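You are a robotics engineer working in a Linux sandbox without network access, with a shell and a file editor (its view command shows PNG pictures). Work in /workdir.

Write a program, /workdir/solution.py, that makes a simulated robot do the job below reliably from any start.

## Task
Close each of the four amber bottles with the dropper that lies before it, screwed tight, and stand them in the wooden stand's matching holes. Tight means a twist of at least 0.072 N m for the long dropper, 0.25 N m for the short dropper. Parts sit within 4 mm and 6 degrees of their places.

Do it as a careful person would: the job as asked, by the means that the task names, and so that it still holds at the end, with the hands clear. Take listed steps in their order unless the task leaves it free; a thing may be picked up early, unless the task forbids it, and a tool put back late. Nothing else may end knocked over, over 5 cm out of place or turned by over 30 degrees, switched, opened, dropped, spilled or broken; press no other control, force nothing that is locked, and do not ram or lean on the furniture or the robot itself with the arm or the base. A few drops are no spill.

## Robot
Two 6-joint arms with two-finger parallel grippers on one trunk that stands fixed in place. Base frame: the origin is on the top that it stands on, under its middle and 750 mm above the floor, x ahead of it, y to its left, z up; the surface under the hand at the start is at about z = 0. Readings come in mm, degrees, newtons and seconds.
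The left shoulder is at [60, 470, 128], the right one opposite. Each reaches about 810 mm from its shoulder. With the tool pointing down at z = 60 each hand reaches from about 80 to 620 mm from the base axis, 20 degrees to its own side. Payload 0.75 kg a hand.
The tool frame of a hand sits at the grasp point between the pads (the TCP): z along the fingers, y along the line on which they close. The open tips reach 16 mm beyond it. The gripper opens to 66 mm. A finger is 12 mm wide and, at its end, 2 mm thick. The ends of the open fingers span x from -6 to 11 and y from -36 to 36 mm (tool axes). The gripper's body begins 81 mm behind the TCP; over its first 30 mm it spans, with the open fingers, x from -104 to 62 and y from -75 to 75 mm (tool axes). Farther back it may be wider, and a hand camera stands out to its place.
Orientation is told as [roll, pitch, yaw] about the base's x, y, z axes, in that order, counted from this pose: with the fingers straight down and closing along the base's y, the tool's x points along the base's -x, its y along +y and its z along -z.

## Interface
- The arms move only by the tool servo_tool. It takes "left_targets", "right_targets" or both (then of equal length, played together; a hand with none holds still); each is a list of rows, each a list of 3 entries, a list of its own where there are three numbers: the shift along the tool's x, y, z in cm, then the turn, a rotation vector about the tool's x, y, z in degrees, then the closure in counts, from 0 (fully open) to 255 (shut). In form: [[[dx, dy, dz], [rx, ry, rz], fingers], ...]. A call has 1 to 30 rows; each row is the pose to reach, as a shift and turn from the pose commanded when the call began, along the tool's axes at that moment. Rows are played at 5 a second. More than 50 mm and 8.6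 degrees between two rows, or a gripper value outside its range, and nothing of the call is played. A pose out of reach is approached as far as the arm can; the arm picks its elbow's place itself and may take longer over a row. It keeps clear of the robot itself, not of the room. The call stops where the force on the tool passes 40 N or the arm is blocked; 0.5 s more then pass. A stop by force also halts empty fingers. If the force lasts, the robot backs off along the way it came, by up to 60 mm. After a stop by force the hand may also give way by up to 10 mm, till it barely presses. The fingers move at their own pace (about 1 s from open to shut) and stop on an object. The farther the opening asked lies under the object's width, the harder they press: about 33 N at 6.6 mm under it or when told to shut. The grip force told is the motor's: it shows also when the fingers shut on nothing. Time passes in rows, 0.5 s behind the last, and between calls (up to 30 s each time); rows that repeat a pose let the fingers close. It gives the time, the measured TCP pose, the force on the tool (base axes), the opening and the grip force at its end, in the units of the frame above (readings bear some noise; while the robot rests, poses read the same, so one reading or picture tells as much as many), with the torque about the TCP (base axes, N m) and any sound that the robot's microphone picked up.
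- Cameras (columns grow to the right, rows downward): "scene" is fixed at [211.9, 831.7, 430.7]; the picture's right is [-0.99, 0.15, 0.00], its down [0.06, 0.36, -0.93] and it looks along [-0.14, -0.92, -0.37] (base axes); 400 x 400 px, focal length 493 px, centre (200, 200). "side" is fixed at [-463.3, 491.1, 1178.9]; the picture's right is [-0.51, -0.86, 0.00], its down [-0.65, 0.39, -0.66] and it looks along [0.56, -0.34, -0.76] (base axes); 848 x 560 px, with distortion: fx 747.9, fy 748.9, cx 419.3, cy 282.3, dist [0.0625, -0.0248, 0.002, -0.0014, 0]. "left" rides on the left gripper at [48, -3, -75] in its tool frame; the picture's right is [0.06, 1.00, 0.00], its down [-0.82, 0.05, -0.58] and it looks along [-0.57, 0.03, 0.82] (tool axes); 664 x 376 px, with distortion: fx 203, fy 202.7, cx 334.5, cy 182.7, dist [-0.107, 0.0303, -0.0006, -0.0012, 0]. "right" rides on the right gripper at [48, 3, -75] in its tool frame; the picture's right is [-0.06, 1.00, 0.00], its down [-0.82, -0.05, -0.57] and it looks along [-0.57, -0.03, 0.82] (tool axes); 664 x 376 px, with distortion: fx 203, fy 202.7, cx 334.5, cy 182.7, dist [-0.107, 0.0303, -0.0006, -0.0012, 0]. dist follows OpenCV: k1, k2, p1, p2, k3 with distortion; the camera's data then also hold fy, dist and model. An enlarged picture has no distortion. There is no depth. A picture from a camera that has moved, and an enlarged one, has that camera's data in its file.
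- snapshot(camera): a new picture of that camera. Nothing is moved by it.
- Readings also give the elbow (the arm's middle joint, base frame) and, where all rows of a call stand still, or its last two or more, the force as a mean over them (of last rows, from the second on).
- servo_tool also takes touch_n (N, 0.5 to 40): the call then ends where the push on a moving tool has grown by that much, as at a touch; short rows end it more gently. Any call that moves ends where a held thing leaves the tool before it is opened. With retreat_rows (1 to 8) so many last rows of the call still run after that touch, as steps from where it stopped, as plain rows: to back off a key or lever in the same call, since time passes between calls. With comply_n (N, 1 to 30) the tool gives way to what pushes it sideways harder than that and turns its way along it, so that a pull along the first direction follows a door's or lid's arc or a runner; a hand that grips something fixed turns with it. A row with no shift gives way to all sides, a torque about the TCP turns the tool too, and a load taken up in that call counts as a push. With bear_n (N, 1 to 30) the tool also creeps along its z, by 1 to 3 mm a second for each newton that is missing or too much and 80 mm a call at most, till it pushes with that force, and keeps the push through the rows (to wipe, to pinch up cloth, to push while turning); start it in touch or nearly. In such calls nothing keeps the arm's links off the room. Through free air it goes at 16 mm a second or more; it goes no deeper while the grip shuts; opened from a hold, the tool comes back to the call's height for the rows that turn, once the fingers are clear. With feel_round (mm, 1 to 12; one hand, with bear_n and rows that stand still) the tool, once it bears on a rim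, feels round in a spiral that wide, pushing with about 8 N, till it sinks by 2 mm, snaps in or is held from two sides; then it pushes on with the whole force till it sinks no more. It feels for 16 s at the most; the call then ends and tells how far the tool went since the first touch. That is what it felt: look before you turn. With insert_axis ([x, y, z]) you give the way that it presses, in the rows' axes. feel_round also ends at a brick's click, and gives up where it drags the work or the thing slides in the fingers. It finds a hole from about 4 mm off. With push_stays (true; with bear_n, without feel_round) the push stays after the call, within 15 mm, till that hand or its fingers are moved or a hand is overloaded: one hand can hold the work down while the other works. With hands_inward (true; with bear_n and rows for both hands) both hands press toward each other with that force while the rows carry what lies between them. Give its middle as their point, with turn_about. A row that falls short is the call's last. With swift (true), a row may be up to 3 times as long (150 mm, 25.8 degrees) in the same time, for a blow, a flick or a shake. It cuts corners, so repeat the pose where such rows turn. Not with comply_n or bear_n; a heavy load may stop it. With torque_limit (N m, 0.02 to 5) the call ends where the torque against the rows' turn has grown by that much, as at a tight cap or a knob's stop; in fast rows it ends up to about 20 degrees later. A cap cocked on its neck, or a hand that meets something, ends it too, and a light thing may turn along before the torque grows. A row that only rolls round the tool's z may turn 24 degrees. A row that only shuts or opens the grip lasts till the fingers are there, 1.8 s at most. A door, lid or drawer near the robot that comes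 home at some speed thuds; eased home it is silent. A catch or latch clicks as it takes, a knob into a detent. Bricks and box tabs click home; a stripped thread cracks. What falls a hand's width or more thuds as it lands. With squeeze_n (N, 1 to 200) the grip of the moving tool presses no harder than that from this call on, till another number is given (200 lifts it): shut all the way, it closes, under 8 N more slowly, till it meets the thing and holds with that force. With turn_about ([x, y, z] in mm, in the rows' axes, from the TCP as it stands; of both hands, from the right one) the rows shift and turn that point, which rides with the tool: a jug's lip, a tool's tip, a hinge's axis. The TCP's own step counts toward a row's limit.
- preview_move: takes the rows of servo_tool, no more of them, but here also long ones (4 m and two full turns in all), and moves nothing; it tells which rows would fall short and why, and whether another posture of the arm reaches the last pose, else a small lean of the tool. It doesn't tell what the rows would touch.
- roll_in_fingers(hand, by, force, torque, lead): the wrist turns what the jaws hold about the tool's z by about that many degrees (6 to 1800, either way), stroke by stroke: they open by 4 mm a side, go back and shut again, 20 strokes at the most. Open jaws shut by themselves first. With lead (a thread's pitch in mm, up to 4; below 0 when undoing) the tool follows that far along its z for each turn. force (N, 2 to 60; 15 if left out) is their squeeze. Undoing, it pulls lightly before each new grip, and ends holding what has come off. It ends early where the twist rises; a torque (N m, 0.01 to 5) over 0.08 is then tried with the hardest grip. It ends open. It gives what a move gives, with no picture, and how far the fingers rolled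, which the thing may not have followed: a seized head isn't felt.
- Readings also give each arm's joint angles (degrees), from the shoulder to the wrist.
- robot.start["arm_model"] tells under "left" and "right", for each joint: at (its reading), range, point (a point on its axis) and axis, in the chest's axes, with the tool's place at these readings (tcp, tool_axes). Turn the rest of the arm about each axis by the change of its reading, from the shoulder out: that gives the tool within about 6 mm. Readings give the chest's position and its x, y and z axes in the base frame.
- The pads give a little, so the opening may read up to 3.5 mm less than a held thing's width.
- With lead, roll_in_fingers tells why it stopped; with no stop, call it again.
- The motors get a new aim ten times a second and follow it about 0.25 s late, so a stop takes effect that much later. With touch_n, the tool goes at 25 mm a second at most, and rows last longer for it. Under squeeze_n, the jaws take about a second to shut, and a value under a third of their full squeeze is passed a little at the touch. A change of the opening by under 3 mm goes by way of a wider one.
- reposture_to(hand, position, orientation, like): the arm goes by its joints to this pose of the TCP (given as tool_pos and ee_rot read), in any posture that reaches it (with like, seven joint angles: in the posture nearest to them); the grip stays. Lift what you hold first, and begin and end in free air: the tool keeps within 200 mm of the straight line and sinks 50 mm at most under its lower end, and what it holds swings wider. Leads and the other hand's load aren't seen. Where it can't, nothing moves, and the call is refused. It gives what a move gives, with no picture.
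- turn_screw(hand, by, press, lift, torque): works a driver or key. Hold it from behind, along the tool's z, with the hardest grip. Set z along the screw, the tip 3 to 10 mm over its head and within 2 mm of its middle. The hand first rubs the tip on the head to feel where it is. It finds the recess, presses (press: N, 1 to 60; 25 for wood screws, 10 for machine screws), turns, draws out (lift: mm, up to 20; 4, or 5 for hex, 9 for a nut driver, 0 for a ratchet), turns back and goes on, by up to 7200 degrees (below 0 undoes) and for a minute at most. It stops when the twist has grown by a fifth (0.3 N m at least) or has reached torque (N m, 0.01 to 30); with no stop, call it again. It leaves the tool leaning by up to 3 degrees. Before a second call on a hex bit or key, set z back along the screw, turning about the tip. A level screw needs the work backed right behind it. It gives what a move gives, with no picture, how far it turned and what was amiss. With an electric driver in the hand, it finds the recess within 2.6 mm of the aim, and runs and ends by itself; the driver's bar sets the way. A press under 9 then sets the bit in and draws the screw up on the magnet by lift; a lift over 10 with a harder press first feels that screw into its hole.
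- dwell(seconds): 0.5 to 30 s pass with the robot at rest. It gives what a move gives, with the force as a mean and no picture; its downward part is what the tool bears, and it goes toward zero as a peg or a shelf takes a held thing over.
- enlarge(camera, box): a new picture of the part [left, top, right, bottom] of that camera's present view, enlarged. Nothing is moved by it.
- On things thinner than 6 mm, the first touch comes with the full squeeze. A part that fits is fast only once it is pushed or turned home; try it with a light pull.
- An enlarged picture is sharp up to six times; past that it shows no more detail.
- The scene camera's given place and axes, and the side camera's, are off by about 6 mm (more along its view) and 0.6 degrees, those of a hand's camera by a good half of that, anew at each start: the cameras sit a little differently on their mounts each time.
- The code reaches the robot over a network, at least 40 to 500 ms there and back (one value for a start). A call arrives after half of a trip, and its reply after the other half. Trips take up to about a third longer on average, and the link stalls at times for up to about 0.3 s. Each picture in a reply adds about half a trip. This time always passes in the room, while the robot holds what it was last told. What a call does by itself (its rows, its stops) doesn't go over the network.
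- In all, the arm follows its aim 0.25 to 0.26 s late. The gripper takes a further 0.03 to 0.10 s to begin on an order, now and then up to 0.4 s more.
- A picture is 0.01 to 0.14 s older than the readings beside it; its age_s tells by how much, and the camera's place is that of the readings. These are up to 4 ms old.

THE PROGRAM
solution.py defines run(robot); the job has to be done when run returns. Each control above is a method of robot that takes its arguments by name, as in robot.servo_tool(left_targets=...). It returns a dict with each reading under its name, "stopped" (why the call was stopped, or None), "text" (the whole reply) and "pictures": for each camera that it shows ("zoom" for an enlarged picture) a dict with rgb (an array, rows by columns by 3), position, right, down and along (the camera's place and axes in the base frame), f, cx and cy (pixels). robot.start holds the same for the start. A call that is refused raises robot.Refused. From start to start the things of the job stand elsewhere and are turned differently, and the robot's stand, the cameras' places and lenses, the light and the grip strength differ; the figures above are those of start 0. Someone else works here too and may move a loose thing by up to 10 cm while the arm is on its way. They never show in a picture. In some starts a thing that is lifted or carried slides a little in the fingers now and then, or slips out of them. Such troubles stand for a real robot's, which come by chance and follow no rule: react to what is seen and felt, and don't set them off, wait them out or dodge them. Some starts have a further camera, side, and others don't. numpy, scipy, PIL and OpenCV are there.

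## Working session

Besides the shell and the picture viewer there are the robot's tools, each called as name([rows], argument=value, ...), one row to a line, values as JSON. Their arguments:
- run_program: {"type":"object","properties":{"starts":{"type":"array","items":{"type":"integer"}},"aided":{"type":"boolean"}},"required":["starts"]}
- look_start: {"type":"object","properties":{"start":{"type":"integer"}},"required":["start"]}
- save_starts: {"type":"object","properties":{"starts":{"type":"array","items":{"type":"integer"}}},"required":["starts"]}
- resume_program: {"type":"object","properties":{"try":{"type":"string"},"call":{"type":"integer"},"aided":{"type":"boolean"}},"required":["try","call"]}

Start 0 reads:
clock: 0.0
left_tool_pos: [307.2, 355.8, 307.8]
left_ee_rot: [0.4, 0.7, -0.1]
left_contact_force: [0.7, 0.3, 0.2]
left_torque: [-0.01, -0.05, 0.05]
left_gripper_width: 66.0
left_grasp_force: 0.1
left_joint angles: [24.9, -14.2, 0.0, 89.9, 0.0, 105.1, 24.7]
left_elbow: [46.4, 477.4, 430.7]
right_tool_pos: [395.5, -470.1, 203.5]
right_ee_rot: [-0.1, 0.8, -0.1]
right_contact_force: [0.5, 0.2, 0.2]
right_torque: [0.02, 0.0, 0.01]
right_gripper_width: 65.8
right_grasp_force: 0.1
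right_joint angles: [0.0, -3.8, 0.0, 99.1, -0.1, 85.5, 0.1]
right_elbow: [101.3, -470.8, 430.2]
chest position: [0.1, -0.0, 128.1]
chest axes: [[1.0, 0.0, 0.0], [0.0, 1.0, 0.0], [0.0, 0.0, 1.0]]
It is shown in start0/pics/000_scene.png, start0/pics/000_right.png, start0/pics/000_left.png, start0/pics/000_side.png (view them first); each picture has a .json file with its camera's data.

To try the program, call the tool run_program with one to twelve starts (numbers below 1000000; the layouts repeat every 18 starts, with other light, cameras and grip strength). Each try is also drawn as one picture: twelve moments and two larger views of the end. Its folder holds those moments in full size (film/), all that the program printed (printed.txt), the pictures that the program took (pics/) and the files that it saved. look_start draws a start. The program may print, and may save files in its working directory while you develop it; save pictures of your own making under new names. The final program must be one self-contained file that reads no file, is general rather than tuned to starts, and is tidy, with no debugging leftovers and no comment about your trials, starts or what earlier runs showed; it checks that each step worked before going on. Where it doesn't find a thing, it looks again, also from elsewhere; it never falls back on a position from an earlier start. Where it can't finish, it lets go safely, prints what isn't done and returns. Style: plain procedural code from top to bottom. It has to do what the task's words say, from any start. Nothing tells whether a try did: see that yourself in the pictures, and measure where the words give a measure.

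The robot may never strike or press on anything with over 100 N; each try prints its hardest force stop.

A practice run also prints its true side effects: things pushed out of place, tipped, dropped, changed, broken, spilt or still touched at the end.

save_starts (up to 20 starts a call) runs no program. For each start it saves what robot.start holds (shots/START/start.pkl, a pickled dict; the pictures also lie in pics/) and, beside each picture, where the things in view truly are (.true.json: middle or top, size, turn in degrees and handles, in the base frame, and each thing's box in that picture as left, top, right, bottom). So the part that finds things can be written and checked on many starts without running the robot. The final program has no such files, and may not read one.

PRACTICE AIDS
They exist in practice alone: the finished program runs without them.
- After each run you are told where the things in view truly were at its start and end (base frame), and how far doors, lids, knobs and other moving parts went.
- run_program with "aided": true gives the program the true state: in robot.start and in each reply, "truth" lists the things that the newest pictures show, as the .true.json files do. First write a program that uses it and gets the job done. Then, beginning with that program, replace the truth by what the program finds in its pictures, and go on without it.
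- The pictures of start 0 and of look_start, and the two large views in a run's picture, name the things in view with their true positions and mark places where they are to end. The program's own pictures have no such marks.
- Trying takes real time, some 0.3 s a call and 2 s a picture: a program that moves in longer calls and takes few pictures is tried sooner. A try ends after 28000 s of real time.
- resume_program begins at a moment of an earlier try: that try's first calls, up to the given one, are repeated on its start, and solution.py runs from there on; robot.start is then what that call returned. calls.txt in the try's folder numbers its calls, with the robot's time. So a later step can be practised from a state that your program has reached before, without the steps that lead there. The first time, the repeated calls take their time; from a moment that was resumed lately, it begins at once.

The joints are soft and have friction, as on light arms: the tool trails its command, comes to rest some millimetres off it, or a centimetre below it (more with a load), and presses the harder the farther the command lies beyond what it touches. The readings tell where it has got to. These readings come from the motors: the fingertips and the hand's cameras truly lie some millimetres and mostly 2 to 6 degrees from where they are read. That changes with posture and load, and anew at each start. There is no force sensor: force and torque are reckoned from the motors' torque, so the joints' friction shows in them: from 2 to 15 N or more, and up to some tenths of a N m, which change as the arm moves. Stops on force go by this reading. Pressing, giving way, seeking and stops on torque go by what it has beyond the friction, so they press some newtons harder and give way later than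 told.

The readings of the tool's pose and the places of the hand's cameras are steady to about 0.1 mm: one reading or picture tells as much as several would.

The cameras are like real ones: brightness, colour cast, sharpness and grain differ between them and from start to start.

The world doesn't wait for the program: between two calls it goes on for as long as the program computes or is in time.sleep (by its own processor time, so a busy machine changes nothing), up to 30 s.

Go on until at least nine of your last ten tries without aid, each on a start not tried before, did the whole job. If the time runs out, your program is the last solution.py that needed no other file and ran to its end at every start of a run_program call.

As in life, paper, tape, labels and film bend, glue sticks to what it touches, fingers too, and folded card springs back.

```bash
cd /workdir; ls -laR . | head -50; for f in start0/pics/*.json; do echo $f; cat $f; echo; done; nproc; free -g; python3 -c "import cv2, scipy, numpy; print(cv2.__version__, scipy.__version__, numpy.__version__)"
```

```text
.:
total 16
drwxr-xr-x  4 agent agent 4096 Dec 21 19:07 .
drwxr-xr-x 22 root  root  4096 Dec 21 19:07 ..
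drwxr-xr-x  2 agent agent 4096 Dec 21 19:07 pics
drwxr-xr-x  3 agent agent 4096 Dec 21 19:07 start0

./pics:
total 8
drwxr-xr-x 2 agent agent 4096 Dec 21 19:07 .
drwxr-xr-x 4 agent agent 4096 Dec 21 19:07 ..

./start0:
total 12
drwxr-xr-x 3 agent agent 4096 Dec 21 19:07 .
drwxr-xr-x 4 agent agent 4096 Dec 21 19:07 ..
drwxr-xr-x 2 agent agent 4096 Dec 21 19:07 pics

./start0/pics:
total 1344
drwxr-xr-x 2 agent agent   4096 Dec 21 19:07 .
drwxr-xr-x 3 agent agent   4096 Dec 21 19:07 ..
-rw-r--r-- 1 agent agent    272 Jan  1  1970 000_left.json
-rw-r--r-- 1 agent agent 292665 Jan  1  1970 000_left.png
-rw-r--r-- 1 agent agent    276 Jan  1  1970 000_right.json
-rw-r--r-- 1 agent agent 270925 Jan  1  1970 000_right.png
-rw-r--r-- 1 agent agent    194 Jan  1  1970 000_scene.json
-rw-r--r-- 1 agent agent 225745 Jan  1  1970 000_scene.png
-rw-r--r-- 1 agent agent    275 Jan  1  1970 000_side.json
-rw-r--r-- 1 agent agent 550218 Jan  1  1970 000_side.png
start0/pics/000_left.json
{"position": [259.7, 352.1, 382.9], "right": [-0.0567, 0.9984, 0.008], "down": [0.8238, 0.0423, 0.5653], "along": [0.564, 0.0388, -0.8248], "f": 203.0, "cx": 334.5, "cy": 182.7, "fy": 202.7, "dist": [-0.107, 0.0303, -0.0006, -0.0012, 0], "model": "radial", "age_s": 0.109}
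start0/pics/000_right.json
{"position": [348.4, -466.1, 279.4], "right": [0.0636, 0.998, -0.0014], "down": [0.8251, -0.0518, 0.5626], "along": [0.5614, -0.0369, -0.8267], "f": 203.0, "cx": 334.5, "cy": 182.7, "fy": 202.7, "dist": [-0.107, 0.0303, -0.0006, -0.0012, 0], "model": "radial", "age_s": 0.117}
start0/pics/000_scene.json
{"position": [211.9, 831.7, 430.7], "right": [-0.9885, 0.1512, 0.0], "down": [0.0554, 0.3623, -0.9304], "along": [-0.1407, -0.9197, -0.3665], "f": 492.8, "cx": 200.0, "cy": 200.0, "age_s": 0.12}
start0/pics/000_side.json
{"position": [-463.3, 491.1, 1178.9], "right": [-0.5143, -0.8576, 0.0], "down": [-0.648, 0.3886, -0.6551], "along": [0.5618, -0.3369, -0.7556], "f": 747.9, "cx": 419.3, "cy": 282.3, "fy": 748.9, "dist": [0.0625, -0.0248, 0.002, -0.0014, 0], "model": "radial", "age_s": 0.117}
2
               total        used        free      shared  buff/cache   available
Mem:               3           0           3           0           0           3
Swap:              0           0           0
4.12.0 1.16.1 2.3.5
```

View /workdir/start0/pics/000_scene.png

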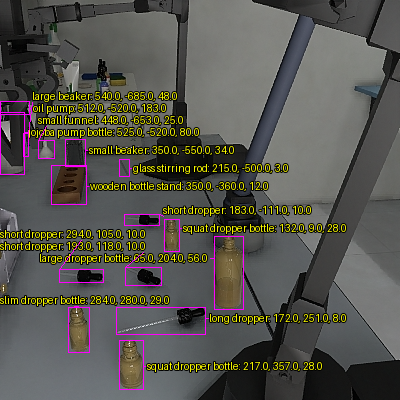

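View /workdir/start0/pics/000_right.png

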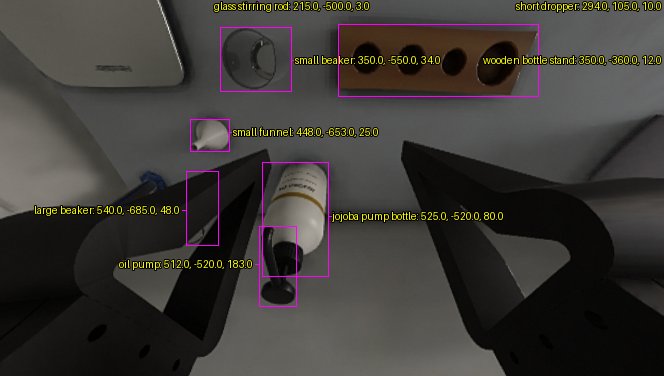

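View /workdir/start0/pics/000_left.png

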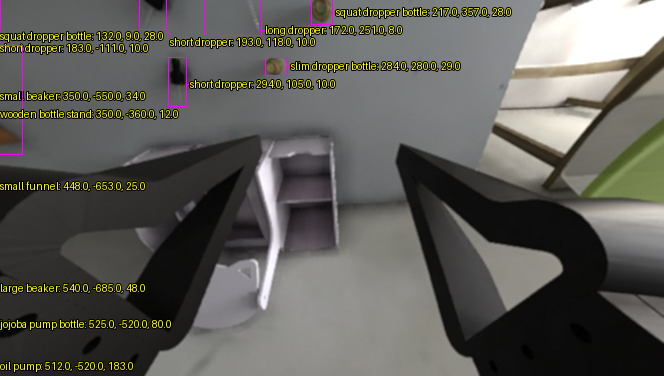

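View /workdir/start0/pics/000_side.png

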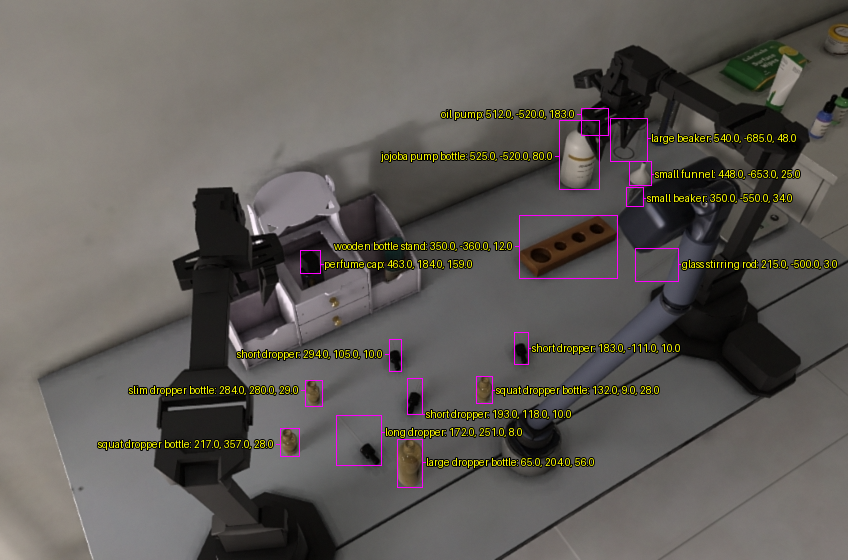

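save_starts(starts=[0,1,2,3,4,5,6,7,8,9,10,11,12,13,14,15,16,17])

```text
shots/0: start.pkl, pics/000_scene.true.json, pics/000_right.true.json, pics/000_left.true.json, pics/000_side.true.json
shots/1: start.pkl, pics/000_scene.true.json, pics/000_right.true.json, pics/000_left.true.json, pics/000_side.true.json
shots/2: start.pkl, pics/000_scene.true.json, pics/000_right.true.json, pics/000_left.true.json, pics/000_side.true.json
shots/3: start.pkl, pics/000_scene.true.json, pics/000_right.true.json, pics/000_left.true.json, pics/000_side.true.json
shots/4: start.pkl, pics/000_scene.true.json, pics/000_right.true.json, pics/000_left.true.json, pics/000_side.true.json
shots/5: start.pkl, pics/000_scene.true.json, pics/000_right.true.json, pics/000_left.true.json, pics/000_side.true.json
shots/6: start.pkl, pics/000_scene.true.json, pics/000_right.true.json, pics/000_left.true.json, pics/000_side.true.json
shots/7: start.pkl, pics/000_scene.true.json, pics/000_right.true.json, pics/000_left.true.json, pics/000_side.true.json
shots/8: start.pkl, pics/000_scene.true.json, pics/000_right.true.json, pics/000_left.true.json, pics/000_side.true.json
shots/9: start.pkl, pics/000_scene.true.json, pics/000_right.true.json, pics/000_left.true.json, pics/000_side.true.json
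shots/10: start.pkl, pics/000_scene.true.json, pics/000_right.true.json, pics/000_left.true.json, pics/000_side.true.json
shots/11: start.pkl, pics/000_scene.true.json, pics/000_right.true.json, pics/000_left.true.json, pics/000_side.true.json
shots/12: start.pkl, pics/000_scene.true.json, pics/000_right.true.json, pics/000_left.true.json, pics/000_side.true.json
shots/13: start.pkl, pics/000_scene.true.json, pics/000_right.true.json, pics/000_left.true.json, pics/000_side.true.json
shots/14: start.pkl, pics/000_scene.true.json, pics/000_right.true.json, pics/000_left.true.json, pics/000_side.true.json
shots/15: start.pkl, pics/000_scene.true.json, pics/000_right.true.json, pics/000_left.true.json, pics/000_side.true.json
shots/16: start.pkl, pics/000_scene.true.json, pics/000_right.true.json, pics/000_left.true.json, pics/000_side.true.json
shots/17: start.pkl, pics/000_scene.true.json, pics/000_right.true.json, pics/000_left.true.json, pics/000_side.true.json
```

look_start(start=1)

```text
clock: 0.0
left_tool_pos: [307.0, 284.4, 310.5]
left_ee_rot: [0.5, 0.6, -0.1]
left_contact_force: [0.6, 0.2, 0.4]
left_torque: [-0.05, 0.04, -0.02]
left_gripper_width: 66.2
left_grasp_force: 0.1
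left_joint angles: [37.0, -7.1, 0.0, 82.2, -0.1, 105.7, 36.8]
left_elbow: [77.1, 458.6, 433.1]
right_tool_pos: [288.8, 8.0, 213.6]
right_ee_rot: [-0.7, 0.4, 0.1]
right_contact_force: [0.0, 0.6, -0.2]
right_torque: [-0.03, 0.01, 0.0]
right_gripper_width: 66.0
right_grasp_force: 0.0
right_joint angles: [64.4, 47.1, 0.0, 18.4, 0.1, 115.4, 64.3]
right_elbow: [170.8, -234.3, 288.0]
chest position: [-0.2, -0.1, 128.1]
chest axes: [[1.0, -0.0002, 0.0], [0.0002, 1.0, 0.0], [0.0, 0.0, 1.0]]
pictures: runs/002_start1/pics/000_scene.png, runs/002_start1/pics/000_right.png, runs/002_start1/pics/000_left.png, runs/002_start1/pics/000_side.png
```

```bash
cd /workdir; ls shots/0 shots/0/pics; cat shots/0/pics/000_side.true.json; echo; python3 -c "
import pickle
d=pickle.load(open('shots/0/start.pkl','rb'))
for k,v in d.items():
    if k=='pictures':
        for c,p in v.items(): print(c,{a:(b.shape if hasattr(b,'shape') else b) for a,b in p.items()})
    else: print(k,repr(v))
"
```

```text
shots/0:
pics
start.pkl

shots/0/pics:
000_left.json
000_left.png
000_left.true.json
000_right.json
000_right.png
000_right.true.json
000_scene.json
000_scene.png
000_scene.true.json
000_side.json
000_side.png
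000_side.true.json
{"time_s": 0.0, "things": [{"name": "large dropper bottle", "centre": [65.0, 204.0, 56.0], "size": [42.0, 42.0, 111.0], "yaw": -177.0, "tilt": 0, "foot_top_z": [0.0, 111.0], "box": [397, 439, 422, 487]}, {"name": "slim dropper bottle", "centre": [284.0, 280.0, 29.0], "size": [25.0, 25.0, 58.0], "yaw": -142.0, "tilt": 0, "foot_top_z": [0.0, 58.0], "box": [305, 380, 322, 406]}, {"name": "squat dropper bottle", "centre": [217.0, 357.0, 28.0], "size": [28.0, 28.0, 56.0], "yaw": -135.0, "tilt": 0, "foot_top_z": [0.0, 57.0], "box": [280, 428, 299, 456]}, {"name": "squat dropper bottle", "centre": [132.0, 9.0, 28.0], "size": [28.0, 28.0, 56.0], "yaw": 111.0, "tilt": 0, "foot_top_z": [0.0, 57.0], "box": [476, 376, 492, 403]}, {"name": "long dropper", "centre": [172.0, 251.0, 8.0], "size": [21.0, 21.0, 129.0], "yaw": -80.0, "tilt": 85, "foot_top_z": [-12.0, 28.0], "box": [336, 415, 381, 465]}, {"name": "short dropper", "centre": [193.0, 118.0, 10.0], "size": [21.0, 21.0, 76.0], "yaw": -137.0, "tilt": 90, "foot_top_z": [-4.0, 25.0], "box": [407, 378, 422, 414]}, {"name": "short dropper", "centre": [294.0, 105.0, 10.0], "size": [21.0, 21.0, 75.0], "yaw": -108.0, "tilt": 90, "foot_top_z": [-4.0, 25.0], "box": [389, 339, 401, 371]}, {"name": "short dropper", "centre": [183.0, -111.0, 10.0], "size": [21.0, 21.0, 75.0], "yaw": -111.0, "tilt": 90, "foot_top_z": [-4.0, 25.0], "box": [514, 332, 528, 364]}, {"name": "oil pump", "centre": [512.0, -520.0, 183.0], "moves": "slides", "axis": [0.0, 0.0, -1.0], "now": -0.0, "shut_open": [0.0, 15.0], "box": [581, 108, 608, 135]}, {"name": "jojoba pump bottle", "centre": [525.0, -520.0, 80.0], "size": [72.0, 72.0, 159.0], "yaw": -90.0, "tilt": 0, "foot_top_z": [0.0, 159.0], "box": [559, 120, 599, 189]}, {"name": "small beaker",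 "centre": [350.0, -550.0, 34.0], "size": [54.0, 51.0, 68.0], "yaw": -60.0, "tilt": 0, "foot_top_z": [0.0, 68.0], "box": [626, 187, 643, 206]}, {"name": "wooden bottle stand", "centre": [350.0, -360.0, 12.0], "size": [214.0, 64.0, 24.0], "yaw": -90.0, "tilt": 0, "foot_top_z": [0.0, 24.0], "box": [519, 215, 617, 278]}, {"name": "small funnel", "centre": [448.0, -653.0, 25.0], "size": [54.0, 46.0, 50.0], "yaw": -50.0, "tilt": 180, "foot_top_z": [0.0, 50.0], "box": [629, 161, 651, 185]}, {"name": "glass stirring rod", "centre": [215.0, -500.0, 3.0], "size": [150.0, 6.0, 6.0], "yaw": -82.0, "tilt": 0, "foot_top_z": [0.0, 6.0], "box": [635, 248, 678, 281]}, {"name": "perfume cap", "centre": [463.0, 184.0, 159.0], "size": [27.0, 26.0, 30.0], "yaw": -82.0, "tilt": 0, "foot_top_z": [144.0, 174.0], "box": [300, 250, 320, 273]}, {"name": "large beaker", "centre": [540.0, -685.0, 48.0], "size": [75.0, 71.0, 95.0], "yaw": 110.0, "tilt": 0, "foot_top_z": [0.0, 95.0], "box": [610, 118, 647, 161]}]}
stopped None
text 'clock: 0.0\nleft_tool_pos: [307.2, 355.8, 307.8]\nleft_ee_rot: [0.4, 0.7, -0.1]\nleft_contact_force: [0.7, 0.3, 0.2]\nleft_torque: [-0.01, -0.05, 0.05]\nleft_gripper_width: 66.0\nleft_grasp_force: 0.1\nleft_joint angles: [24.9, -14.2, 0.0, 89.9, 0.0, 105.1, 24.7]\nleft_elbow: [46.4, 477.4, 430.7]\nright_tool_pos: [395.5, -470.1, 203.5]\nright_ee_rot: [-0.1, 0.8, -0.1]\nright_contact_force: [0.5, 0.2, 0.2]\nright_torque: [0.02, 0.0, 0.01]\nright_gripper_width: 65.8\nright_grasp_force: 0.1\nright_joint angles: [0.0, -3.8, 0.0, 99.1, -0.1, 85.5, 0.1]\nright_elbow: [101.3, -470.8, 430.2]\nchest position: [0.1, -0.0, 128.1]\nchest axes: [[1.0, 0.0, 0.0], [0.0, 1.0, 0.0], [0.0, 0.0, 1.0]]'
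clock 0.0
left_tool_pos [307.2, 355.8, 307.8]
left_ee_rot [0.4, 0.7, -0.1]
left_contact_force [0.7, 0.3, 0.2]
left_torque [-0.01, -0.05, 0.05]
left_gripper_width 66.0
left_grasp_force 0.1
left_joint angles [24.9, -14.2, 0.0, 89.9, 0.0, 105.1, 24.7]
left_elbow [46.4, 477.4, 430.7]
right_tool_pos [395.5, -470.1, 203.5]
right_ee_rot [-0.1, 0.8, -0.1]
right_contact_force [0.5, 0.2, 0.2]
right_torque [0.02, 0.0, 0.01]
right_gripper_width 65.8
right_grasp_force 0.1
right_joint angles [0.0, -3.8, 0.0, 99.1, -0.1, 85.5, 0.1]
right_elbow [101.3, -470.8, 430.2]
chest position [0.1, -0.0, 128.1]
chest axes [[1.0, 0.0, 0.0], [0.0, 1.0, 0.0], [0.0, 0.0, 1.0]]
scene {'position': (3,), 'right': (3,), 'down': (3,), 'along': (3,), 'f': 492.8, 'cx': 200.0, 'cy': 200.0, 'age_s': 0.12, 'rgb': (400, 400, 3)}
right {'position': (3,), 'right': (3,), 'down': (3,), 'along': (3,), 'f': 203.0, 'cx': 334.5, 'cy': 182.7, 'fy': 202.7, 'dist': (5,), 'model': 'radial', 'age_s': 0.117, 'rgb': (376, 664, 3)}
left {'position': (3,), 'right': (3,), 'down': (3,), 'along': (3,), 'f': 203.0, 'cx': 334.5, 'cy': 182.7, 'fy': 202.7, 'dist': (5,), 'model': 'radial', 'age_s': 0.109, 'rgb': (376, 664, 3)}
side {'position': (3,), 'right': (3,), 'down': (3,), 'along': (3,), 'f': 747.9, 'cx': 419.3, 'cy': 282.3, 'fy': 748.9, 'dist': (5,), 'model': 'radial', 'age_s': 0.117, 'rgb': (560, 848, 3)}
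arm_model {'left': {'at': [24.85, -14.2, 0.0, 89.91, -0.04, 105.07, 24.71], 'range': [[-175.0, 175.0], [-104.0, 70.0], [0.0, 0.0], [2.0, 178.0], [-175.0, 175.0], [-105.0, 126.0], [-175.0, 175.0]], 'point': [[60.0, 470.0, -48.0], [60.0, 470.0, 0.0], [60.0, 470.0, 0.0], [45.6, 476.7, 305.5], [221.5, 395.2, 354.8], [309.4, 354.5, 379.5], [308.2, 355.1, 274.7]], 'axis': [[0.0, 0.0, -1.0], [0.4203, 0.9074, 0.0], [0.0, 0.0, 0.0], [0.4203, 0.9074, 0.0], [-0.8794, 0.4073, -0.2467], [0.4201, 0.9075, 0.0007], [0.0122, -0.0065, 0.9999]], 'slides': [False, False, False, False, False, False, False], 'tcp': [307.1, 355.8, 179.8], 'tool_axes': [[-0.9999, 0.0014, 0.0115], [0.0015, 1.0, 0.0065], [-0.0114, 0.0065, -0.9999]]}, 'right': {'at': [0.04, -3.78, 0.0, 99.13, -0.07, 85.51, 0.13], 'range': [[-175.0, 175.0], [-104.0, 70.0], [0.0, 0.0], [2.0, 178.0], [-175.0, 175.0], [-105.0, 126.0], [-175.0, 175.0]], 'point': [[60.0, -470.0, -48.0], [60.0, -470.0, 0.0], [60.0, -470.0, 0.0], [99.6, -470.0, 303.3], [298.8, -469.8, 284.7], [398.3, -469.8, 275.3], [396.8, -469.9, 170.6]], 'axis': [[0.0, 0.0, 1.0], [-0.0007, 1.0, 0.0], [0.0, 0.0, 0.0], [-0.0007, 1.0, 0.0], [0.9956, 0.0007, -0.0932], [-0.0008, 1.0, -0.0013], [-0.0149, -0.0013, -0.9999]], 'slides': [False, False, False, False, False, False, False], 'tcp': [395.4, -470.0, 75.6], 'tool_axes': [[-0.9999, 0.0023, 0.0141], [0.0023, 1.0, -0.0013], [-0.0141, -0.0013, -0.9999]]}}
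```

View /workdir/runs/002_start1/pics/000_side.png

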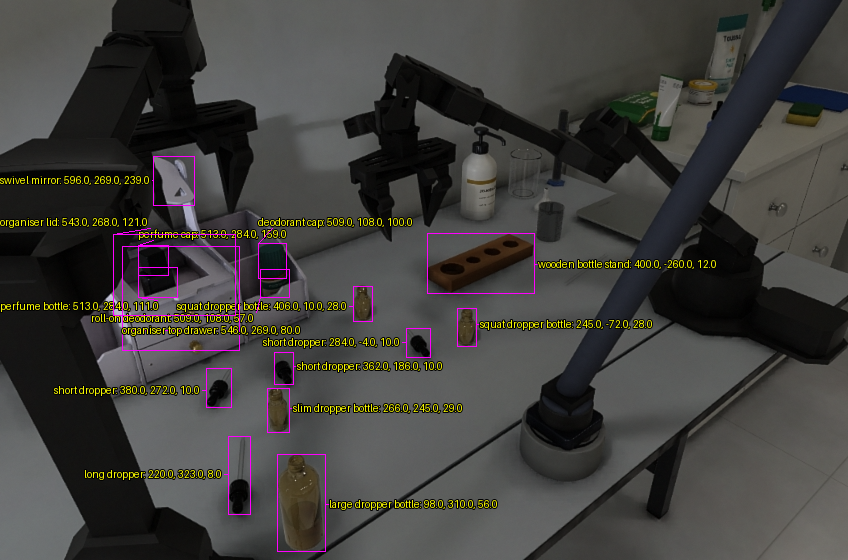

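View /workdir/runs/002_start1/pics/000_right.png

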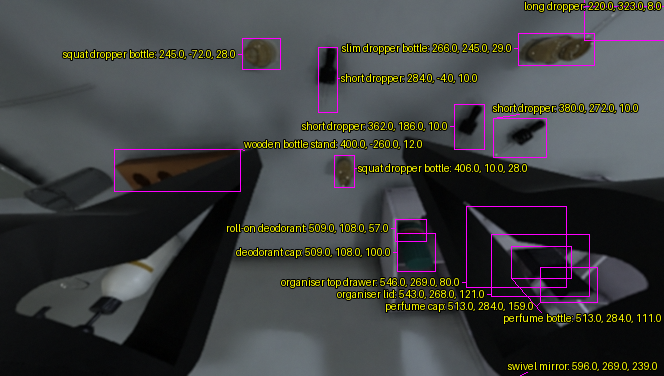

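```bash
cd /workdir; mkdir -p dev; cat > dev/lay.py <<'E'
import json,glob,pickle,numpy as np
for s in range(18):
    d=pickle.load(open(f'shots/{s}/start.pkl','rb'))
    th={}
    for f in glob.glob(f'shots/{s}/pics/*.true.json'):
        for t in json.load(open(f))['things']:
            th[(t['name'],tuple(t['centre']))]=t
    print('==',s,'L',d['left_tool_pos'],'R',d['right_tool_pos'],{c:(p['rgb'].shape[:2],np.round(p['position']).tolist(),round(p['f'])) for c,p in d['pictures'].items() if c in('scene','side')})
    print('  shoulders',d['arm_model']['left']['point'][1],d['arm_model']['right']['point'][1],d['chest position'],d['chest axes'][0])
    for k in sorted(th):
        t=th[k]
        if 'dropper' in k[0] or 'stand' in k[0]: print('  ',k[0],t['centre'],t.get('size'),t.get('yaw'),t.get('tilt'))
    print('   others:',[(k[0],[int(x) for x in k[1]]) for k in sorted(th) if not('dropper' in k[0] or 'stand' in k[0])])
E
python3 dev/lay.py
```

```text
== 0 L [307.2, 355.8, 307.8] R [395.5, -470.1, 203.5] {'scene': ((400, 400), [212.0, 832.0, 431.0], 493), 'side': ((560, 848), [-463.0, 491.0, 1179.0], 748)}
  shoulders [60.0, 470.0, 0.0] [60.0, -470.0, 0.0] [0.1, -0.0, 128.1] [1.0, 0.0, 0.0]
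   large dropper bottle [65.0, 204.0, 56.0] [42.0, 42.0, 111.0] -177.0 0
   long dropper [172.0, 251.0, 8.0] [21.0, 21.0, 129.0] -80.0 85
   short dropper [183.0, -111.0, 10.0] [21.0, 21.0, 75.0] -111.0 90
   short dropper [193.0, 118.0, 10.0] [21.0, 21.0, 76.0] -137.0 90
   short dropper [294.0, 105.0, 10.0] [21.0, 21.0, 75.0] -108.0 90
   slim dropper bottle [284.0, 280.0, 29.0] [25.0, 25.0, 58.0] -142.0 0
   squat dropper bottle [132.0, 9.0, 28.0] [28.0, 28.0, 56.0] 111.0 0
   squat dropper bottle [217.0, 357.0, 28.0] [28.0, 28.0, 56.0] -135.0 0
   wooden bottle stand [350.0, -360.0, 12.0] [214.0, 64.0, 24.0] -90.0 0
   others: [('glass stirring rod', [215, -500, 3]), ('jojoba pump bottle', [525, -520, 80]), ('large beaker', [540, -685, 48]), ('oil pump', [512, -520, 183]), ('perfume cap', [463, 184, 159]), ('small beaker', [350, -550, 34]), ('small funnel', [448, -653, 25])]
== 1 L [307.0, 284.4, 310.5] R [288.8, 8.0, 213.6] {'scene': ((400, 400), [421.0, 1075.0, 624.0], 550), 'side': ((560, 848), [-355.0, 531.0, 605.0], 660)}
  shoulders [60.0, 470.0, 0.0] [60.0, -470.0, 0.0] [-0.2, -0.1, 128.1] [1.0, -0.0002, 0.0]
   large dropper bottle [98.0, 310.0, 56.0] [42.0, 42.0, 111.0] -158.0 0
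   long dropper [220.0, 323.0, 8.0] [21.0, 21.0, 129.0] -116.0 85
   short dropper [284.0, -4.0, 10.0] [21.0, 21.0, 75.0] -106.0 90
   short dropper [362.0, 186.0, 10.0] [21.0, 21.0, 75.0] -106.0 90
   short dropper [380.0, 272.0, 10.0] [21.0, 21.0, 76.0] -136.0 90
   slim dropper bottle [266.0, 245.0, 29.0] [25.0, 25.0, 58.0] 87.0 0
   squat dropper bottle [245.0, -72.0, 28.0] [28.0, 28.0, 56.0] 147.0 0
   squat dropper bottle [406.0, 10.0, 28.0] [28.0, 28.0, 56.0] 168.0 0
   wooden bottle stand [400.0, -260.0, 12.0] [214.0, 64.0, 24.0] -90.0 0
   others: [('deodorant cap', [509, 108, 100]), ('organiser lid', [543, 268, 121]), ('organiser top drawer', [546, 269, 80]), ('perfume bottle', [513, 284, 111]), ('perfume cap', [513, 284, 159]), ('roll-on deodorant', [509, 108, 57]), ('swivel mirror', [596, 269, 239])]
== 2 L [397.8, 368.1, 269.3] R [347.4, -63.0, 213.8] {'scene': ((400, 400), [387.0, 889.0, 405.0], 515), 'side': ((560, 848), [-569.0, 258.0, 701.0], 684)}
  shoulders [60.0, 470.0, 0.0] [60.0, -470.0, 0.0] [0.0, -0.1, 128.1] [1.0, -0.0002, 0.0]
   large dropper bottle [186.0, 357.0, 56.0] [42.0, 42.0, 111.0] -68.0 0
   long dropper [280.0, 299.0, 8.0] [21.0, 21.0, 129.0] -85.0 85
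   short dropper [253.0, 114.0, 10.0] [21.0, 21.0, 75.0] -106.0 90
   short dropper [305.0, 228.0, 10.0] [21.0, 21.0, 76.0] -127.0 90
   short dropper [341.0, -64.0, 10.0] [21.0, 21.0, 75.0] -127.0 90
   slim dropper bottle [332.0, 443.0, 29.0] [25.0, 25.0, 58.0] 111.0 0
   squat dropper bottle [177.0, -15.0, 28.0] [28.0, 28.0, 56.0] -178.0 0
   squat dropper bottle [385.0, -140.0, 28.0] [28.0, 28.0, 56.0] -145.0 0
   others: [('deodorant cap', [459, 8, 100]), ('make-up organiser', [505, 168, 129]), ('organiser lid', [493, 168, 121]), ('organiser top drawer', [496, 169, 80]), ('perfume bottle', [463, 184, 111]), ('perfume cap', [463, 184, 159]), ('roll-on deodorant', [459, 8, 57]), ('swivel mirror', [546, 169, 239])]
== 3 L [307.4, 283.7, 322.5] R [288.3, 5.5, 213.9] {'scene': ((400, 400), [438.0, 783.0, 335.0], 489), 'side': ((560, 848), [-462.0, 266.0, 1183.0], 748)}
  shoulders [60.0, 470.0, 0.0] [60.0, -470.0, 0.0] [0.0, 0.2, 128.0] [1.0, -0.0002, 0.0]
   large dropper bottle [279.0, 344.0, 56.0] [42.0, 42.0, 111.0] 165.0 0
   long dropper [221.0, 271.0, 8.0] [21.0, 21.0, 129.0] -101.0 85
   short dropper [235.0, 110.0, 10.0] [21.0, 21.0, 75.0] -115.0 90
   short dropper [284.0, -100.0, 10.0] [21.0, 21.0, 75.0] -130.0 90
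   short dropper [366.0, 243.0, 10.0] [21.0, 21.0, 76.0] -104.0 90
   slim dropper bottle [272.0, 188.0, 29.0] [25.0, 25.0, 58.0] 80.0 0
   squat dropper bottle [228.0, -56.0, 28.0] [28.0, 28.0, 56.0] -111.0 0
   squat dropper bottle [272.0, 111.0, 28.0] [28.0, 28.0, 56.0] 48.0 0
   others: [('deodorant cap', [509, 8, 100]), ('organiser bottom drawer', [545, 169, 23]), ('organiser lid', [543, 168, 121]), ('organiser top drawer', [546, 169, 80]), ('perfume bottle', [513, 184, 111]), ('perfume cap', [513, 184, 159]), ('roll-on deodorant', [509, 8, 57]), ('swivel mirror', [596, 169, 239])]
== 4 L [341.0, 241.8, 248.5] R [288.0, -16.3, 213.9] {'scene': ((400, 400), [433.0, 1116.0, 517.0], 550), 'side': ((560, 848), [-449.0, 314.0, 729.0], 649)}
  shoulders [60.0, 470.0, 0.0] [60.0, -470.0, 0.0] [-0.0, 0.2, 127.9] [1.0, -0.0002, 0.0]
   large dropper bottle [179.0, 351.0, 56.0] [42.0, 42.0, 111.0] 41.0 0
   long dropper [134.0, 300.0, 8.0] [21.0, 21.0, 129.0] -135.0 85
   short dropper [270.0, 108.0, 10.0] [21.0, 21.0, 75.0] -113.0 90
   short dropper [281.0, 212.0, 10.0] [21.0, 21.0, 76.0] -112.0 90
   short dropper [376.0, -92.0, 10.0] [21.0, 21.0, 75.0] -87.0 90
   slim dropper bottle [189.0, 127.0, 29.0] [25.0, 25.0, 58.0] -69.0 0
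   squat dropper bottle [203.0, -61.0, 28.0] [28.0, 28.0, 56.0] -29.0 0
   squat dropper bottle [293.0, -106.0, 28.0] [28.0, 28.0, 56.0] -40.0 0
   others: [('deodorant cap', [459, 8, 100]), ('make-up organiser', [505, 168, 129]), ('organiser lid', [493, 168, 121]), ('organiser top drawer', [496, 169, 80]), ('perfume bottle', [463, 184, 111]), ('perfume cap', [463, 184, 159]), ('roll-on deodorant', [459, 8, 57]), ('swivel mirror', [546, 169, 239])]
== 5 L [284.4, 306.3, 323.6] R [350.1, -41.6, 213.4] {'scene': ((400, 400), [220.0, 1218.0, 490.0], 550), 'side': ((560, 848), [-137.0, 393.0, 944.0], 555)}
  shoulders [60.0, 470.0, 0.0] [60.0, -470.0, 0.0] [0.1, 0.0, 128.1] [1.0, 0.0, 0.0]
   large dropper bottle [272.0, 415.0, 56.0] [42.0, 42.0, 111.0] -14.0 0
   long dropper [267.0, 348.0, 8.0] [21.0, 21.0, 129.0] -114.0 85
   short dropper [169.0, -104.0, 10.0] [21.0, 21.0, 75.0] -103.0 90
   short dropper [226.0, 205.0, 10.0] [21.0, 21.0, 76.0] -99.0 90
   short dropper [271.0, 93.0, 10.0] [21.0, 21.0, 75.0] -116.0 90
   slim dropper bottle [96.0, 198.0, 29.0] [25.0, 25.0, 58.0] -99.0 0
   squat dropper bottle [101.0, 59.0, 28.0] [28.0, 28.0, 56.0] 48.0 0
   squat dropper bottle [352.0, 62.0, 28.0] [28.0, 28.0, 56.0] -83.0 0
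   others: [('deodorant cap', [459, 8, 100]), ('make-up organiser', [504, 168, 129]), ('organiser lid', [493, 168, 121]), ('organiser top drawer', [496, 169, 80]), ('perfume bottle', [463, 184, 111]), ('perfume cap', [463, 184, 159]), ('roll-on deodorant', [459, 8, 57]), ('swivel mirror', [546, 169, 239])]
== 6 L [350.9, 417.9, 239.3] R [289.1, 1.6, 213.3] {'scene': ((400, 400), [116.0, -966.0, 326.0], 550), 'side': ((560, 848), [-822.0, 466.0, 894.0], 748)}
  shoulders [60.0, 470.0, 0.0] [60.0, -470.0, 0.0] [0.3, -0.1, 128.2] [1.0, -0.0002, 0.0]
   large dropper bottle [196.0, 395.0, 56.0] [42.0, 42.0, 111.0] -168.0 0
   long dropper [227.0, 334.0, 8.0] [21.0, 21.0, 129.0] -87.0 85
   short dropper [195.0, -100.0, 10.0] [21.0, 21.0, 75.0] -110.0 90
   short dropper [224.0, 240.0, 10.0] [21.0, 21.0, 76.0] -129.0 90
   short dropper [237.0, 92.0, 10.0] [21.0, 21.0, 75.0] -105.0 90
   slim dropper bottle [277.0, 443.0, 29.0] [25.0, 25.0, 58.0] 1.0 0
   squat dropper bottle [152.0, 49.0, 28.0] [28.0, 28.0, 56.0] 165.0 0
   squat dropper bottle [164.0, -18.0, 28.0] [28.0, 28.0, 56.0] 63.0 0
   others: [('deodorant cap', [409, 8, 100]), ('make-up organiser', [455, 168, 129]), ('organiser lid', [443, 168, 121]), ('organiser top drawer', [446, 169, 80]), ('perfume bottle', [413, 184, 111]), ('perfume cap', [413, 184, 159]), ('roll-on deodorant', [409, 8, 57]), ('swivel mirror', [496, 169, 239])]
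== 7 L [349.0, 400.3, 255.2] R [288.9, -9.0, 213.7] {'scene': ((400, 400), [375.0, 1185.0, 531.0], 550), 'side': ((560, 848), [-386.0, 157.0, 856.0], 675)}
  shoulders [60.0, 470.0, 0.0] [60.0, -470.0, 0.0] [-0.1, -0.0, 127.9] [1.0, 0.0, 0.0]
   large dropper bottle [166.0, 202.0, 56.0] [42.0, 42.0, 111.0] -106.0 0
   long dropper [238.0, 315.0, 8.0] [21.0, 21.0, 129.0] -89.0 85
   short dropper [300.0, 11.0, 10.0] [21.0, 21.0, 75.0] -71.0 90
   short dropper [320.0, 248.0, 10.0] [21.0, 21.0, 76.0] -121.0 90
   short dropper [325.0, 168.0, 10.0] [21.0, 21.0, 75.0] -119.0 90
   slim dropper bottle [237.0, 418.0, 29.0] [25.0, 25.0, 58.0] 116.0 0
   squat dropper bottle [195.0, 6.0, 28.0] [28.0, 28.0, 56.0] 72.0 0
   squat dropper bottle [419.0, 273.0, 28.0] [28.0, 28.0, 56.0] -12.0 0
   others: [('deodorant cap', [509, 58, 100]), ('make-up organiser', [554, 218, 129]), ('organiser lid', [543, 218, 121]), ('organiser top drawer', [546, 219, 80]), ('perfume bottle', [513, 234, 111]), ('perfume cap', [513, 234, 159]), ('roll-on deodorant', [509, 58, 57]), ('swivel mirror', [596, 219, 239])]
== 8 L [286.9, 388.1, 267.0] R [288.5, -7.1, 213.3] {'scene': ((400, 400), [-794.0, 235.0, 426.0], 338), 'side': ((560, 848), [-828.0, 300.0, 1050.0], 748)}
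  shoulders [60.0, 470.0, 0.0] [60.0, -470.0, 0.0] [-0.2, 0.0, 127.9] [1.0, 0.0, 0.0]
   large dropper bottle [255.0, 432.0, 56.0] [42.0, 42.0, 111.0] 7.0 0
   long dropper [228.0, 318.0, 8.0] [21.0, 21.0, 129.0] -73.0 85
   short dropper [136.0, -94.0, 10.0] [21.0, 21.0, 75.0] -133.0 90
   short dropper [171.0, 61.0, 10.0] [21.0, 21.0, 75.0] -90.0 90
   short dropper [214.0, 158.0, 10.0] [21.0, 21.0, 76.0] -85.0 90
   slim dropper bottle [65.0, 278.0, 29.0] [25.0, 25.0, 58.0] 47.0 0
   squat dropper bottle [83.0, 54.0, 28.0] [28.0, 28.0, 56.0] -139.0 0
   squat dropper bottle [119.0, -148.0, 28.0] [28.0, 28.0, 56.0] -115.0 0
   others: [('deodorant cap', [409, 8, 100]), ('make-up organiser', [454, 168, 129]), ('organiser lid', [443, 168, 121]), ('organiser top drawer', [446, 169, 80]), ('perfume bottle', [413, 184, 111]), ('perfume cap', [413, 184, 159]), ('roll-on deodorant', [409, 8, 57]), ('swivel mirror', [496, 169, 239])]
== 9 L [338.2, 497.1, 294.9] R [395.9, -469.8, 203.5] {'scene': ((400, 400), [192.0, 992.0, 352.0], 550), 'side': ((560, 848), [-600.0, 81.0, 763.0], 654)}
  shoulders [60.0, 470.0, 0.0] [60.0, -470.0, 0.0] [0.1, 0.0, 128.1] [1.0, 0.0, 0.0]
   large dropper bottle [262.0, 491.0, 56.0] [42.0, 42.0, 111.0] 52.0 0
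   long dropper [250.0, 411.0, 8.0] [21.0, 21.0, 129.0] -76.0 85
   short dropper [250.0, 180.0, 10.0] [21.0, 21.0, 75.0] -91.0 90
   short dropper [257.0, 264.0, 10.0] [21.0, 21.0, 76.0] -135.0 90
   short dropper [397.0, -5.0, 10.0] [21.0, 21.0, 75.0] -94.0 90
   slim dropper bottle [133.0, 103.0, 29.0] [25.0, 25.0, 58.0] -131.0 0
   squat dropper bottle [130.0, 272.0, 28.0] [28.0, 28.0, 56.0] -13.0 0
   squat dropper bottle [296.0, 110.0, 28.0] [28.0, 28.0, 56.0] 34.0 0
   wooden bottle stand [350.0, -260.0, 12.0] [214.0, 64.0, 24.0] -90.0 0
   others: [('glass stirring rod', [215, -400, 3]), ('jojoba pump bottle', [525, -420, 80]), ('large beaker', [540, -585, 48]), ('oil pump', [512, -420, 183]), ('perfume cap', [463, 284, 159]), ('small beaker', [350, -450, 34]), ('small funnel', [448, -553, 25])]
== 10 L [292.4, 199.2, 301.9] R [331.3, -121.0, 215.2] {'scene': ((400, 400), [-595.0, 324.0, 347.0], 423), 'side': ((560, 848), [-558.0, 476.0, 1001.0], 748)}
  shoulders [60.0, 470.0, 0.0] [60.0, -470.0, 0.0] [0.0, -0.1, 128.0] [1.0, -0.0002, 0.0]
   large dropper bottle [132.0, 72.0, 56.0] [42.0, 42.0, 111.0] -143.0 0
   long dropper [187.0, 250.0, 8.0] [21.0, 21.0, 129.0] -77.0 85
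   short dropper [330.0, 274.0, 10.0] [21.0, 21.0, 76.0] -135.0 90
   short dropper [355.0, 58.0, 10.0] [21.0, 21.0, 75.0] -68.0 90
   short dropper [384.0, 153.0, 10.0] [21.0, 21.0, 75.0] -127.0 90
   slim dropper bottle [216.0, 175.0, 29.0] [25.0, 25.0, 58.0] 126.0 0
   squat dropper bottle [265.0, 3.0, 28.0] [28.0, 28.0, 56.0] 32.0 0
   squat dropper bottle [403.0, 15.0, 28.0] [28.0, 28.0, 56.0] 51.0 0
   wooden bottle stand [400.0, -310.0, 12.0] [214.0, 64.0, 24.0] -90.0 0
   others: [('deodorant cap', [509, 58, 100]), ('organiser lid', [543, 218, 121]), ('organiser top drawer', [546, 219, 80]), ('perfume bottle', [513, 234, 111]), ('perfume cap', [513, 234, 159]), ('roll-on deodorant', [509, 58, 57]), ('swivel mirror', [596, 219, 239])]
== 11 L [313.6, 353.7, 250.8] R [395.8, -470.9, 203.1] {'scene': ((400, 400), [-607.0, 313.0, 444.0], 328), 'side': ((560, 848), [501.0, -582.0, 876.0], 645)}
  shoulders [60.0, 470.0, 0.0] [60.0, -470.0, 0.0] [0.1, 0.2, 128.0] [1.0, 0.0, 0.0]
   large dropper bottle [347.0, 448.0, 56.0] [42.0, 42.0, 111.0] -30.0 0
   long dropper [296.0, 398.0, 8.0] [21.0, 21.0, 129.0] -124.0 85
   short dropper [312.0, 166.0, 10.0] [21.0, 21.0, 75.0] -98.0 90
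   short dropper [328.0, 8.0, 10.0] [21.0, 21.0, 75.0] -78.0 90
   short dropper [360.0, 251.0, 10.0] [21.0, 21.0, 76.0] -139.0 90
   slim dropper bottle [214.0, 166.0, 29.0] [25.0, 25.0, 58.0] 76.0 0
   squat dropper bottle [164.0, 174.0, 28.0] [28.0, 28.0, 56.0] -2.0 0
   squat dropper bottle [403.0, 116.0, 28.0] [28.0, 28.0, 56.0] 146.0 0
   wooden bottle stand [400.0, -310.0, 12.0] [214.0, 64.0, 24.0] -90.0 0
   others: [('glass stirring rod', [265, -450, 3]), ('jojoba pump bottle', [575, -470, 80]), ('oil pump', [562, -470, 183]), ('organiser lid', [543, 218, 121]), ('perfume bottle', [513, 234, 111]), ('perfume cap', [513, 234, 159]), ('small beaker', [400, -500, 34])]
== 12 L [375.4, 410.8, 285.0] R [396.7, -470.7, 279.2] {'scene': ((400, 400), [291.0, -932.0, 395.0], 550), 'side': ((560, 848), [-338.0, 419.0, 812.0], 706)}
  shoulders [60.0, 470.0, 0.0] [60.0, -470.0, 0.0] [-0.1, 0.1, 128.1] [1.0, 0.0, 0.0]
   large dropper bottle [212.0, 327.0, 56.0] [42.0, 42.0, 111.0] -178.0 0
   long dropper [285.0, 408.0, 8.0] [21.0, 21.0, 129.0] -96.0 85
   short dropper [246.0, 38.0, 10.0] [21.0, 21.0, 75.0] -73.0 90
   short dropper [290.0, 330.0, 10.0] [21.0, 21.0, 76.0] -121.0 90
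   short dropper [292.0, 208.0, 10.0] [21.0, 21.0, 75.0] -111.0 90
   slim dropper bottle [179.0, 419.0, 29.0] [25.0, 25.0, 58.0] 70.0 0
   squat dropper bottle [145.0, 50.0, 28.0] [28.0, 28.0, 56.0] 175.0 0
   squat dropper bottle [216.0, 228.0, 28.0] [28.0, 28.0, 56.0] -150.0 0
   others: [('jojoba pump bottle', [525, -420, 80]), ('oil pump', [512, -420, 183]), ('organiser lid', [493, 268, 121]), ('organiser top drawer', [496, 269, 80]), ('perfume bottle', [463, 284, 111]), ('perfume cap', [463, 284, 159]), ('small beaker', [350, -450, 34]), ('swivel mirror', [546, 269, 239])]
== 13 L [368.4, 311.1, 242.9] R [347.4, -62.9, 213.5] {'scene': ((400, 400), [273.0, 907.0, 433.0], 531), 'side': ((560, 848), [-422.0, 385.0, 767.0], 748)}
  shoulders [60.0, 470.0, 0.0] [60.0, -470.0, 0.0] [0.1, -0.1, 128.0] [1.0, 0.0, 0.0]
   large dropper bottle [185.0, 246.0, 56.0] [42.0, 42.0, 111.0] 177.0 0
   long dropper [248.0, 365.0, 8.0] [21.0, 21.0, 129.0] -82.0 85
   short dropper [197.0, 56.0, 10.0] [21.0, 21.0, 75.0] -81.0 90
   short dropper [285.0, 256.0, 10.0] [21.0, 21.0, 76.0] -156.0 90
   short dropper [332.0, 30.0, 10.0] [21.0, 21.0, 75.0] -89.0 90
   slim dropper bottle [352.0, 447.0, 29.0] [25.0, 25.0, 58.0] 161.0 0
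   squat dropper bottle [304.0, -90.0, 28.0] [28.0, 28.0, 56.0] 112.0 0
   squat dropper bottle [412.0, -29.0, 28.0] [28.0, 28.0, 56.0] -124.0 0
   others: [('deodorant cap', [509, 58, 100]), ('make-up organiser', [554, 218, 129]), ('organiser lid', [543, 218, 121]), ('organiser top drawer', [546, 219, 80]), ('perfume bottle', [513, 234, 111]), ('perfume cap', [513, 234, 159]), ('roll-on deodorant', [509, 58, 57]), ('swivel mirror', [596, 219, 239])]
== 14 L [268.2, 231.3, 318.9] R [288.7, -6.0, 213.1] {'scene': ((400, 400), [366.0, 861.0, 488.0], 481), 'side': ((560, 848), [-359.0, 349.0, 839.0], 706)}
  shoulders [60.0, 470.0, 0.0] [60.0, -470.0, 0.0] [0.1, 0.0, 127.9] [1.0, -0.0002, 0.0]
   large dropper bottle [256.0, 440.0, 56.0] [42.0, 42.0, 111.0] -116.0 0
   long dropper [229.0, 363.0, 8.0] [21.0, 21.0, 129.0] -123.0 85
   short dropper [226.0, 217.0, 10.0] [21.0, 21.0, 76.0] -109.0 90
   short dropper [255.0, -60.0, 10.0] [21.0, 21.0, 75.0] -83.0 90
   short dropper [316.0, 121.0, 10.0] [21.0, 21.0, 75.0] -106.0 90
   slim dropper bottle [361.0, 2.0, 29.0] [25.0, 25.0, 58.0] -122.0 0
   squat dropper bottle [148.0, -60.0, 28.0] [28.0, 28.0, 56.0] 157.0 0
   squat dropper bottle [335.0, -59.0, 28.0] [28.0, 28.0, 56.0] -51.0 0
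   others: [('deodorant cap', [459, 58, 100]), ('make-up organiser', [505, 218, 129]), ('organiser lid', [493, 218, 121]), ('organiser top drawer', [496, 219, 80]), ('perfume bottle', [463, 234, 111]), ('perfume cap', [463, 234, 159]), ('roll-on deodorant', [459, 58, 57]), ('swivel mirror', [546, 219, 239])]
== 15 L [375.8, 423.3, 267.6] R [396.3, -470.4, 262.1] {'scene': ((400, 400), [282.0, 913.0, 574.0], 459), 'side': ((560, 848), [-25.0, -1255.0, 1322.0], 748)}
  shoulders [60.0, 470.0, 0.0] [60.0, -470.0, 0.0] [-0.1, -0.0, 128.1] [1.0, 0.0, 0.0]
   large dropper bottle [222.0, 493.0, 56.0] [42.0, 42.0, 111.0] -74.0 0
   long dropper [275.0, 397.0, 8.0] [21.0, 21.0, 129.0] -103.0 85
   short dropper [207.0, 172.0, 10.0] [21.0, 21.0, 76.0] -85.0 90
   short dropper [353.0, 156.0, 10.0] [21.0, 21.0, 75.0] -107.0 90
   short dropper [364.0, -8.0, 10.0] [21.0, 21.0, 75.0] -121.0 90
   slim dropper bottle [148.0, 63.0, 29.0] [25.0, 25.0, 58.0] -100.0 0
   squat dropper bottle [252.0, 264.0, 28.0] [28.0, 28.0, 56.0] 36.0 0
   squat dropper bottle [288.0, 5.0, 28.0] [28.0, 28.0, 56.0] -29.0 0
   wooden bottle stand [400.0, -310.0, 12.0] [214.0, 64.0, 24.0] -90.0 0
   others: [('glass stirring rod', [265, -450, 3]), ('jojoba pump bottle', [575, -470, 80]), ('oil pump', [562, -470, 183]), ('perfume bottle', [513, 234, 111]), ('perfume cap', [513, 234, 159]), ('small beaker', [400, -500, 34]), ('small funnel', [498, -603, 25])]
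== 16 L [282.7, 213.1, 288.6] R [347.0, -65.2, 213.9] {'scene': ((400, 400), [311.0, 850.0, 388.0], 458), 'side': ((560, 848), [-252.0, 429.0, 812.0], 585)}
  shoulders [60.0, 470.0, 0.0] [60.0, -470.0, 0.0] [-0.0, -0.0, 128.2] [1.0, -0.0002, 0.0]
   large dropper bottle [198.0, 280.0, 56.0] [42.0, 42.0, 111.0] -141.0 0
   long dropper [235.0, 379.0, 8.0] [21.0, 21.0, 129.0] -74.0 85
   short dropper [198.0, 48.0, 10.0] [21.0, 21.0, 75.0] -86.0 90
   short dropper [250.0, -22.0, 10.0] [21.0, 21.0, 75.0] -74.0 90
   short dropper [392.0, 241.0, 10.0] [21.0, 21.0, 76.0] -128.0 90
   slim dropper bottle [297.0, 55.0, 29.0] [25.0, 25.0, 58.0] -173.0 0
   squat dropper bottle [110.0, 38.0, 28.0] [28.0, 28.0, 56.0] 25.0 0
   squat dropper bottle [303.0, -120.0, 28.0] [28.0, 28.0, 56.0] -140.0 0
   wooden bottle stand [400.0, -310.0, 12.0] [214.0, 64.0, 24.0] -90.0 0
   others: [('deodorant cap', [509, 58, 100]), ('organiser lid', [543, 218, 121]), ('organiser top drawer', [546, 219, 80]), ('perfume bottle', [513, 234, 111]), ('perfume cap', [513, 234, 159]), ('roll-on deodorant', [509, 58, 57]), ('swivel mirror', [596, 219, 239])]
== 17 L [268.7, 231.1, 321.7] R [351.7, -32.7, 213.4] {'scene': ((400, 400), [278.0, 879.0, 562.0], 526), 'side': ((560, 848), [-447.0, 187.0, 927.0], 658)}
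  shoulders [60.0, 470.0, 0.0] [60.0, -470.0, 0.0] [-0.0, -0.0, 128.0] [1.0, -0.0002, 0.0]
   large dropper bottle [421.0, 425.0, 56.0] [42.0, 42.0, 111.0] -7.0 0
   long dropper [298.0, 366.0, 8.0] [21.0, 21.0, 129.0] -112.0 85
   short dropper [161.0, 55.0, 10.0] [21.0, 21.0, 75.0] -82.0 90
   short dropper [262.0, 36.0, 10.0] [21.0, 21.0, 75.0] -134.0 90
   short dropper [307.0, 201.0, 10.0] [21.0, 21.0, 76.0] -132.0 90
   slim dropper bottle [207.0, 220.0, 29.0] [25.0, 25.0, 58.0] -132.0 0
   squat dropper bottle [88.0, -46.0, 28.0] [28.0, 28.0, 56.0] 63.0 0
   squat dropper bottle [311.0, -41.0, 28.0] [28.0, 28.0, 56.0] -4.0 0
   others: [('deodorant cap', [459, 8, 100]), ('make-up organiser', [505, 168, 129]), ('organiser lid', [493, 168, 121]), ('organiser top drawer', [496, 169, 80]), ('perfume bottle', [463, 184, 111]), ('perfume cap', [463, 184, 159]), ('roll-on deodorant', [459, 8, 57]), ('swivel mirror', [546, 169, 239])]
```

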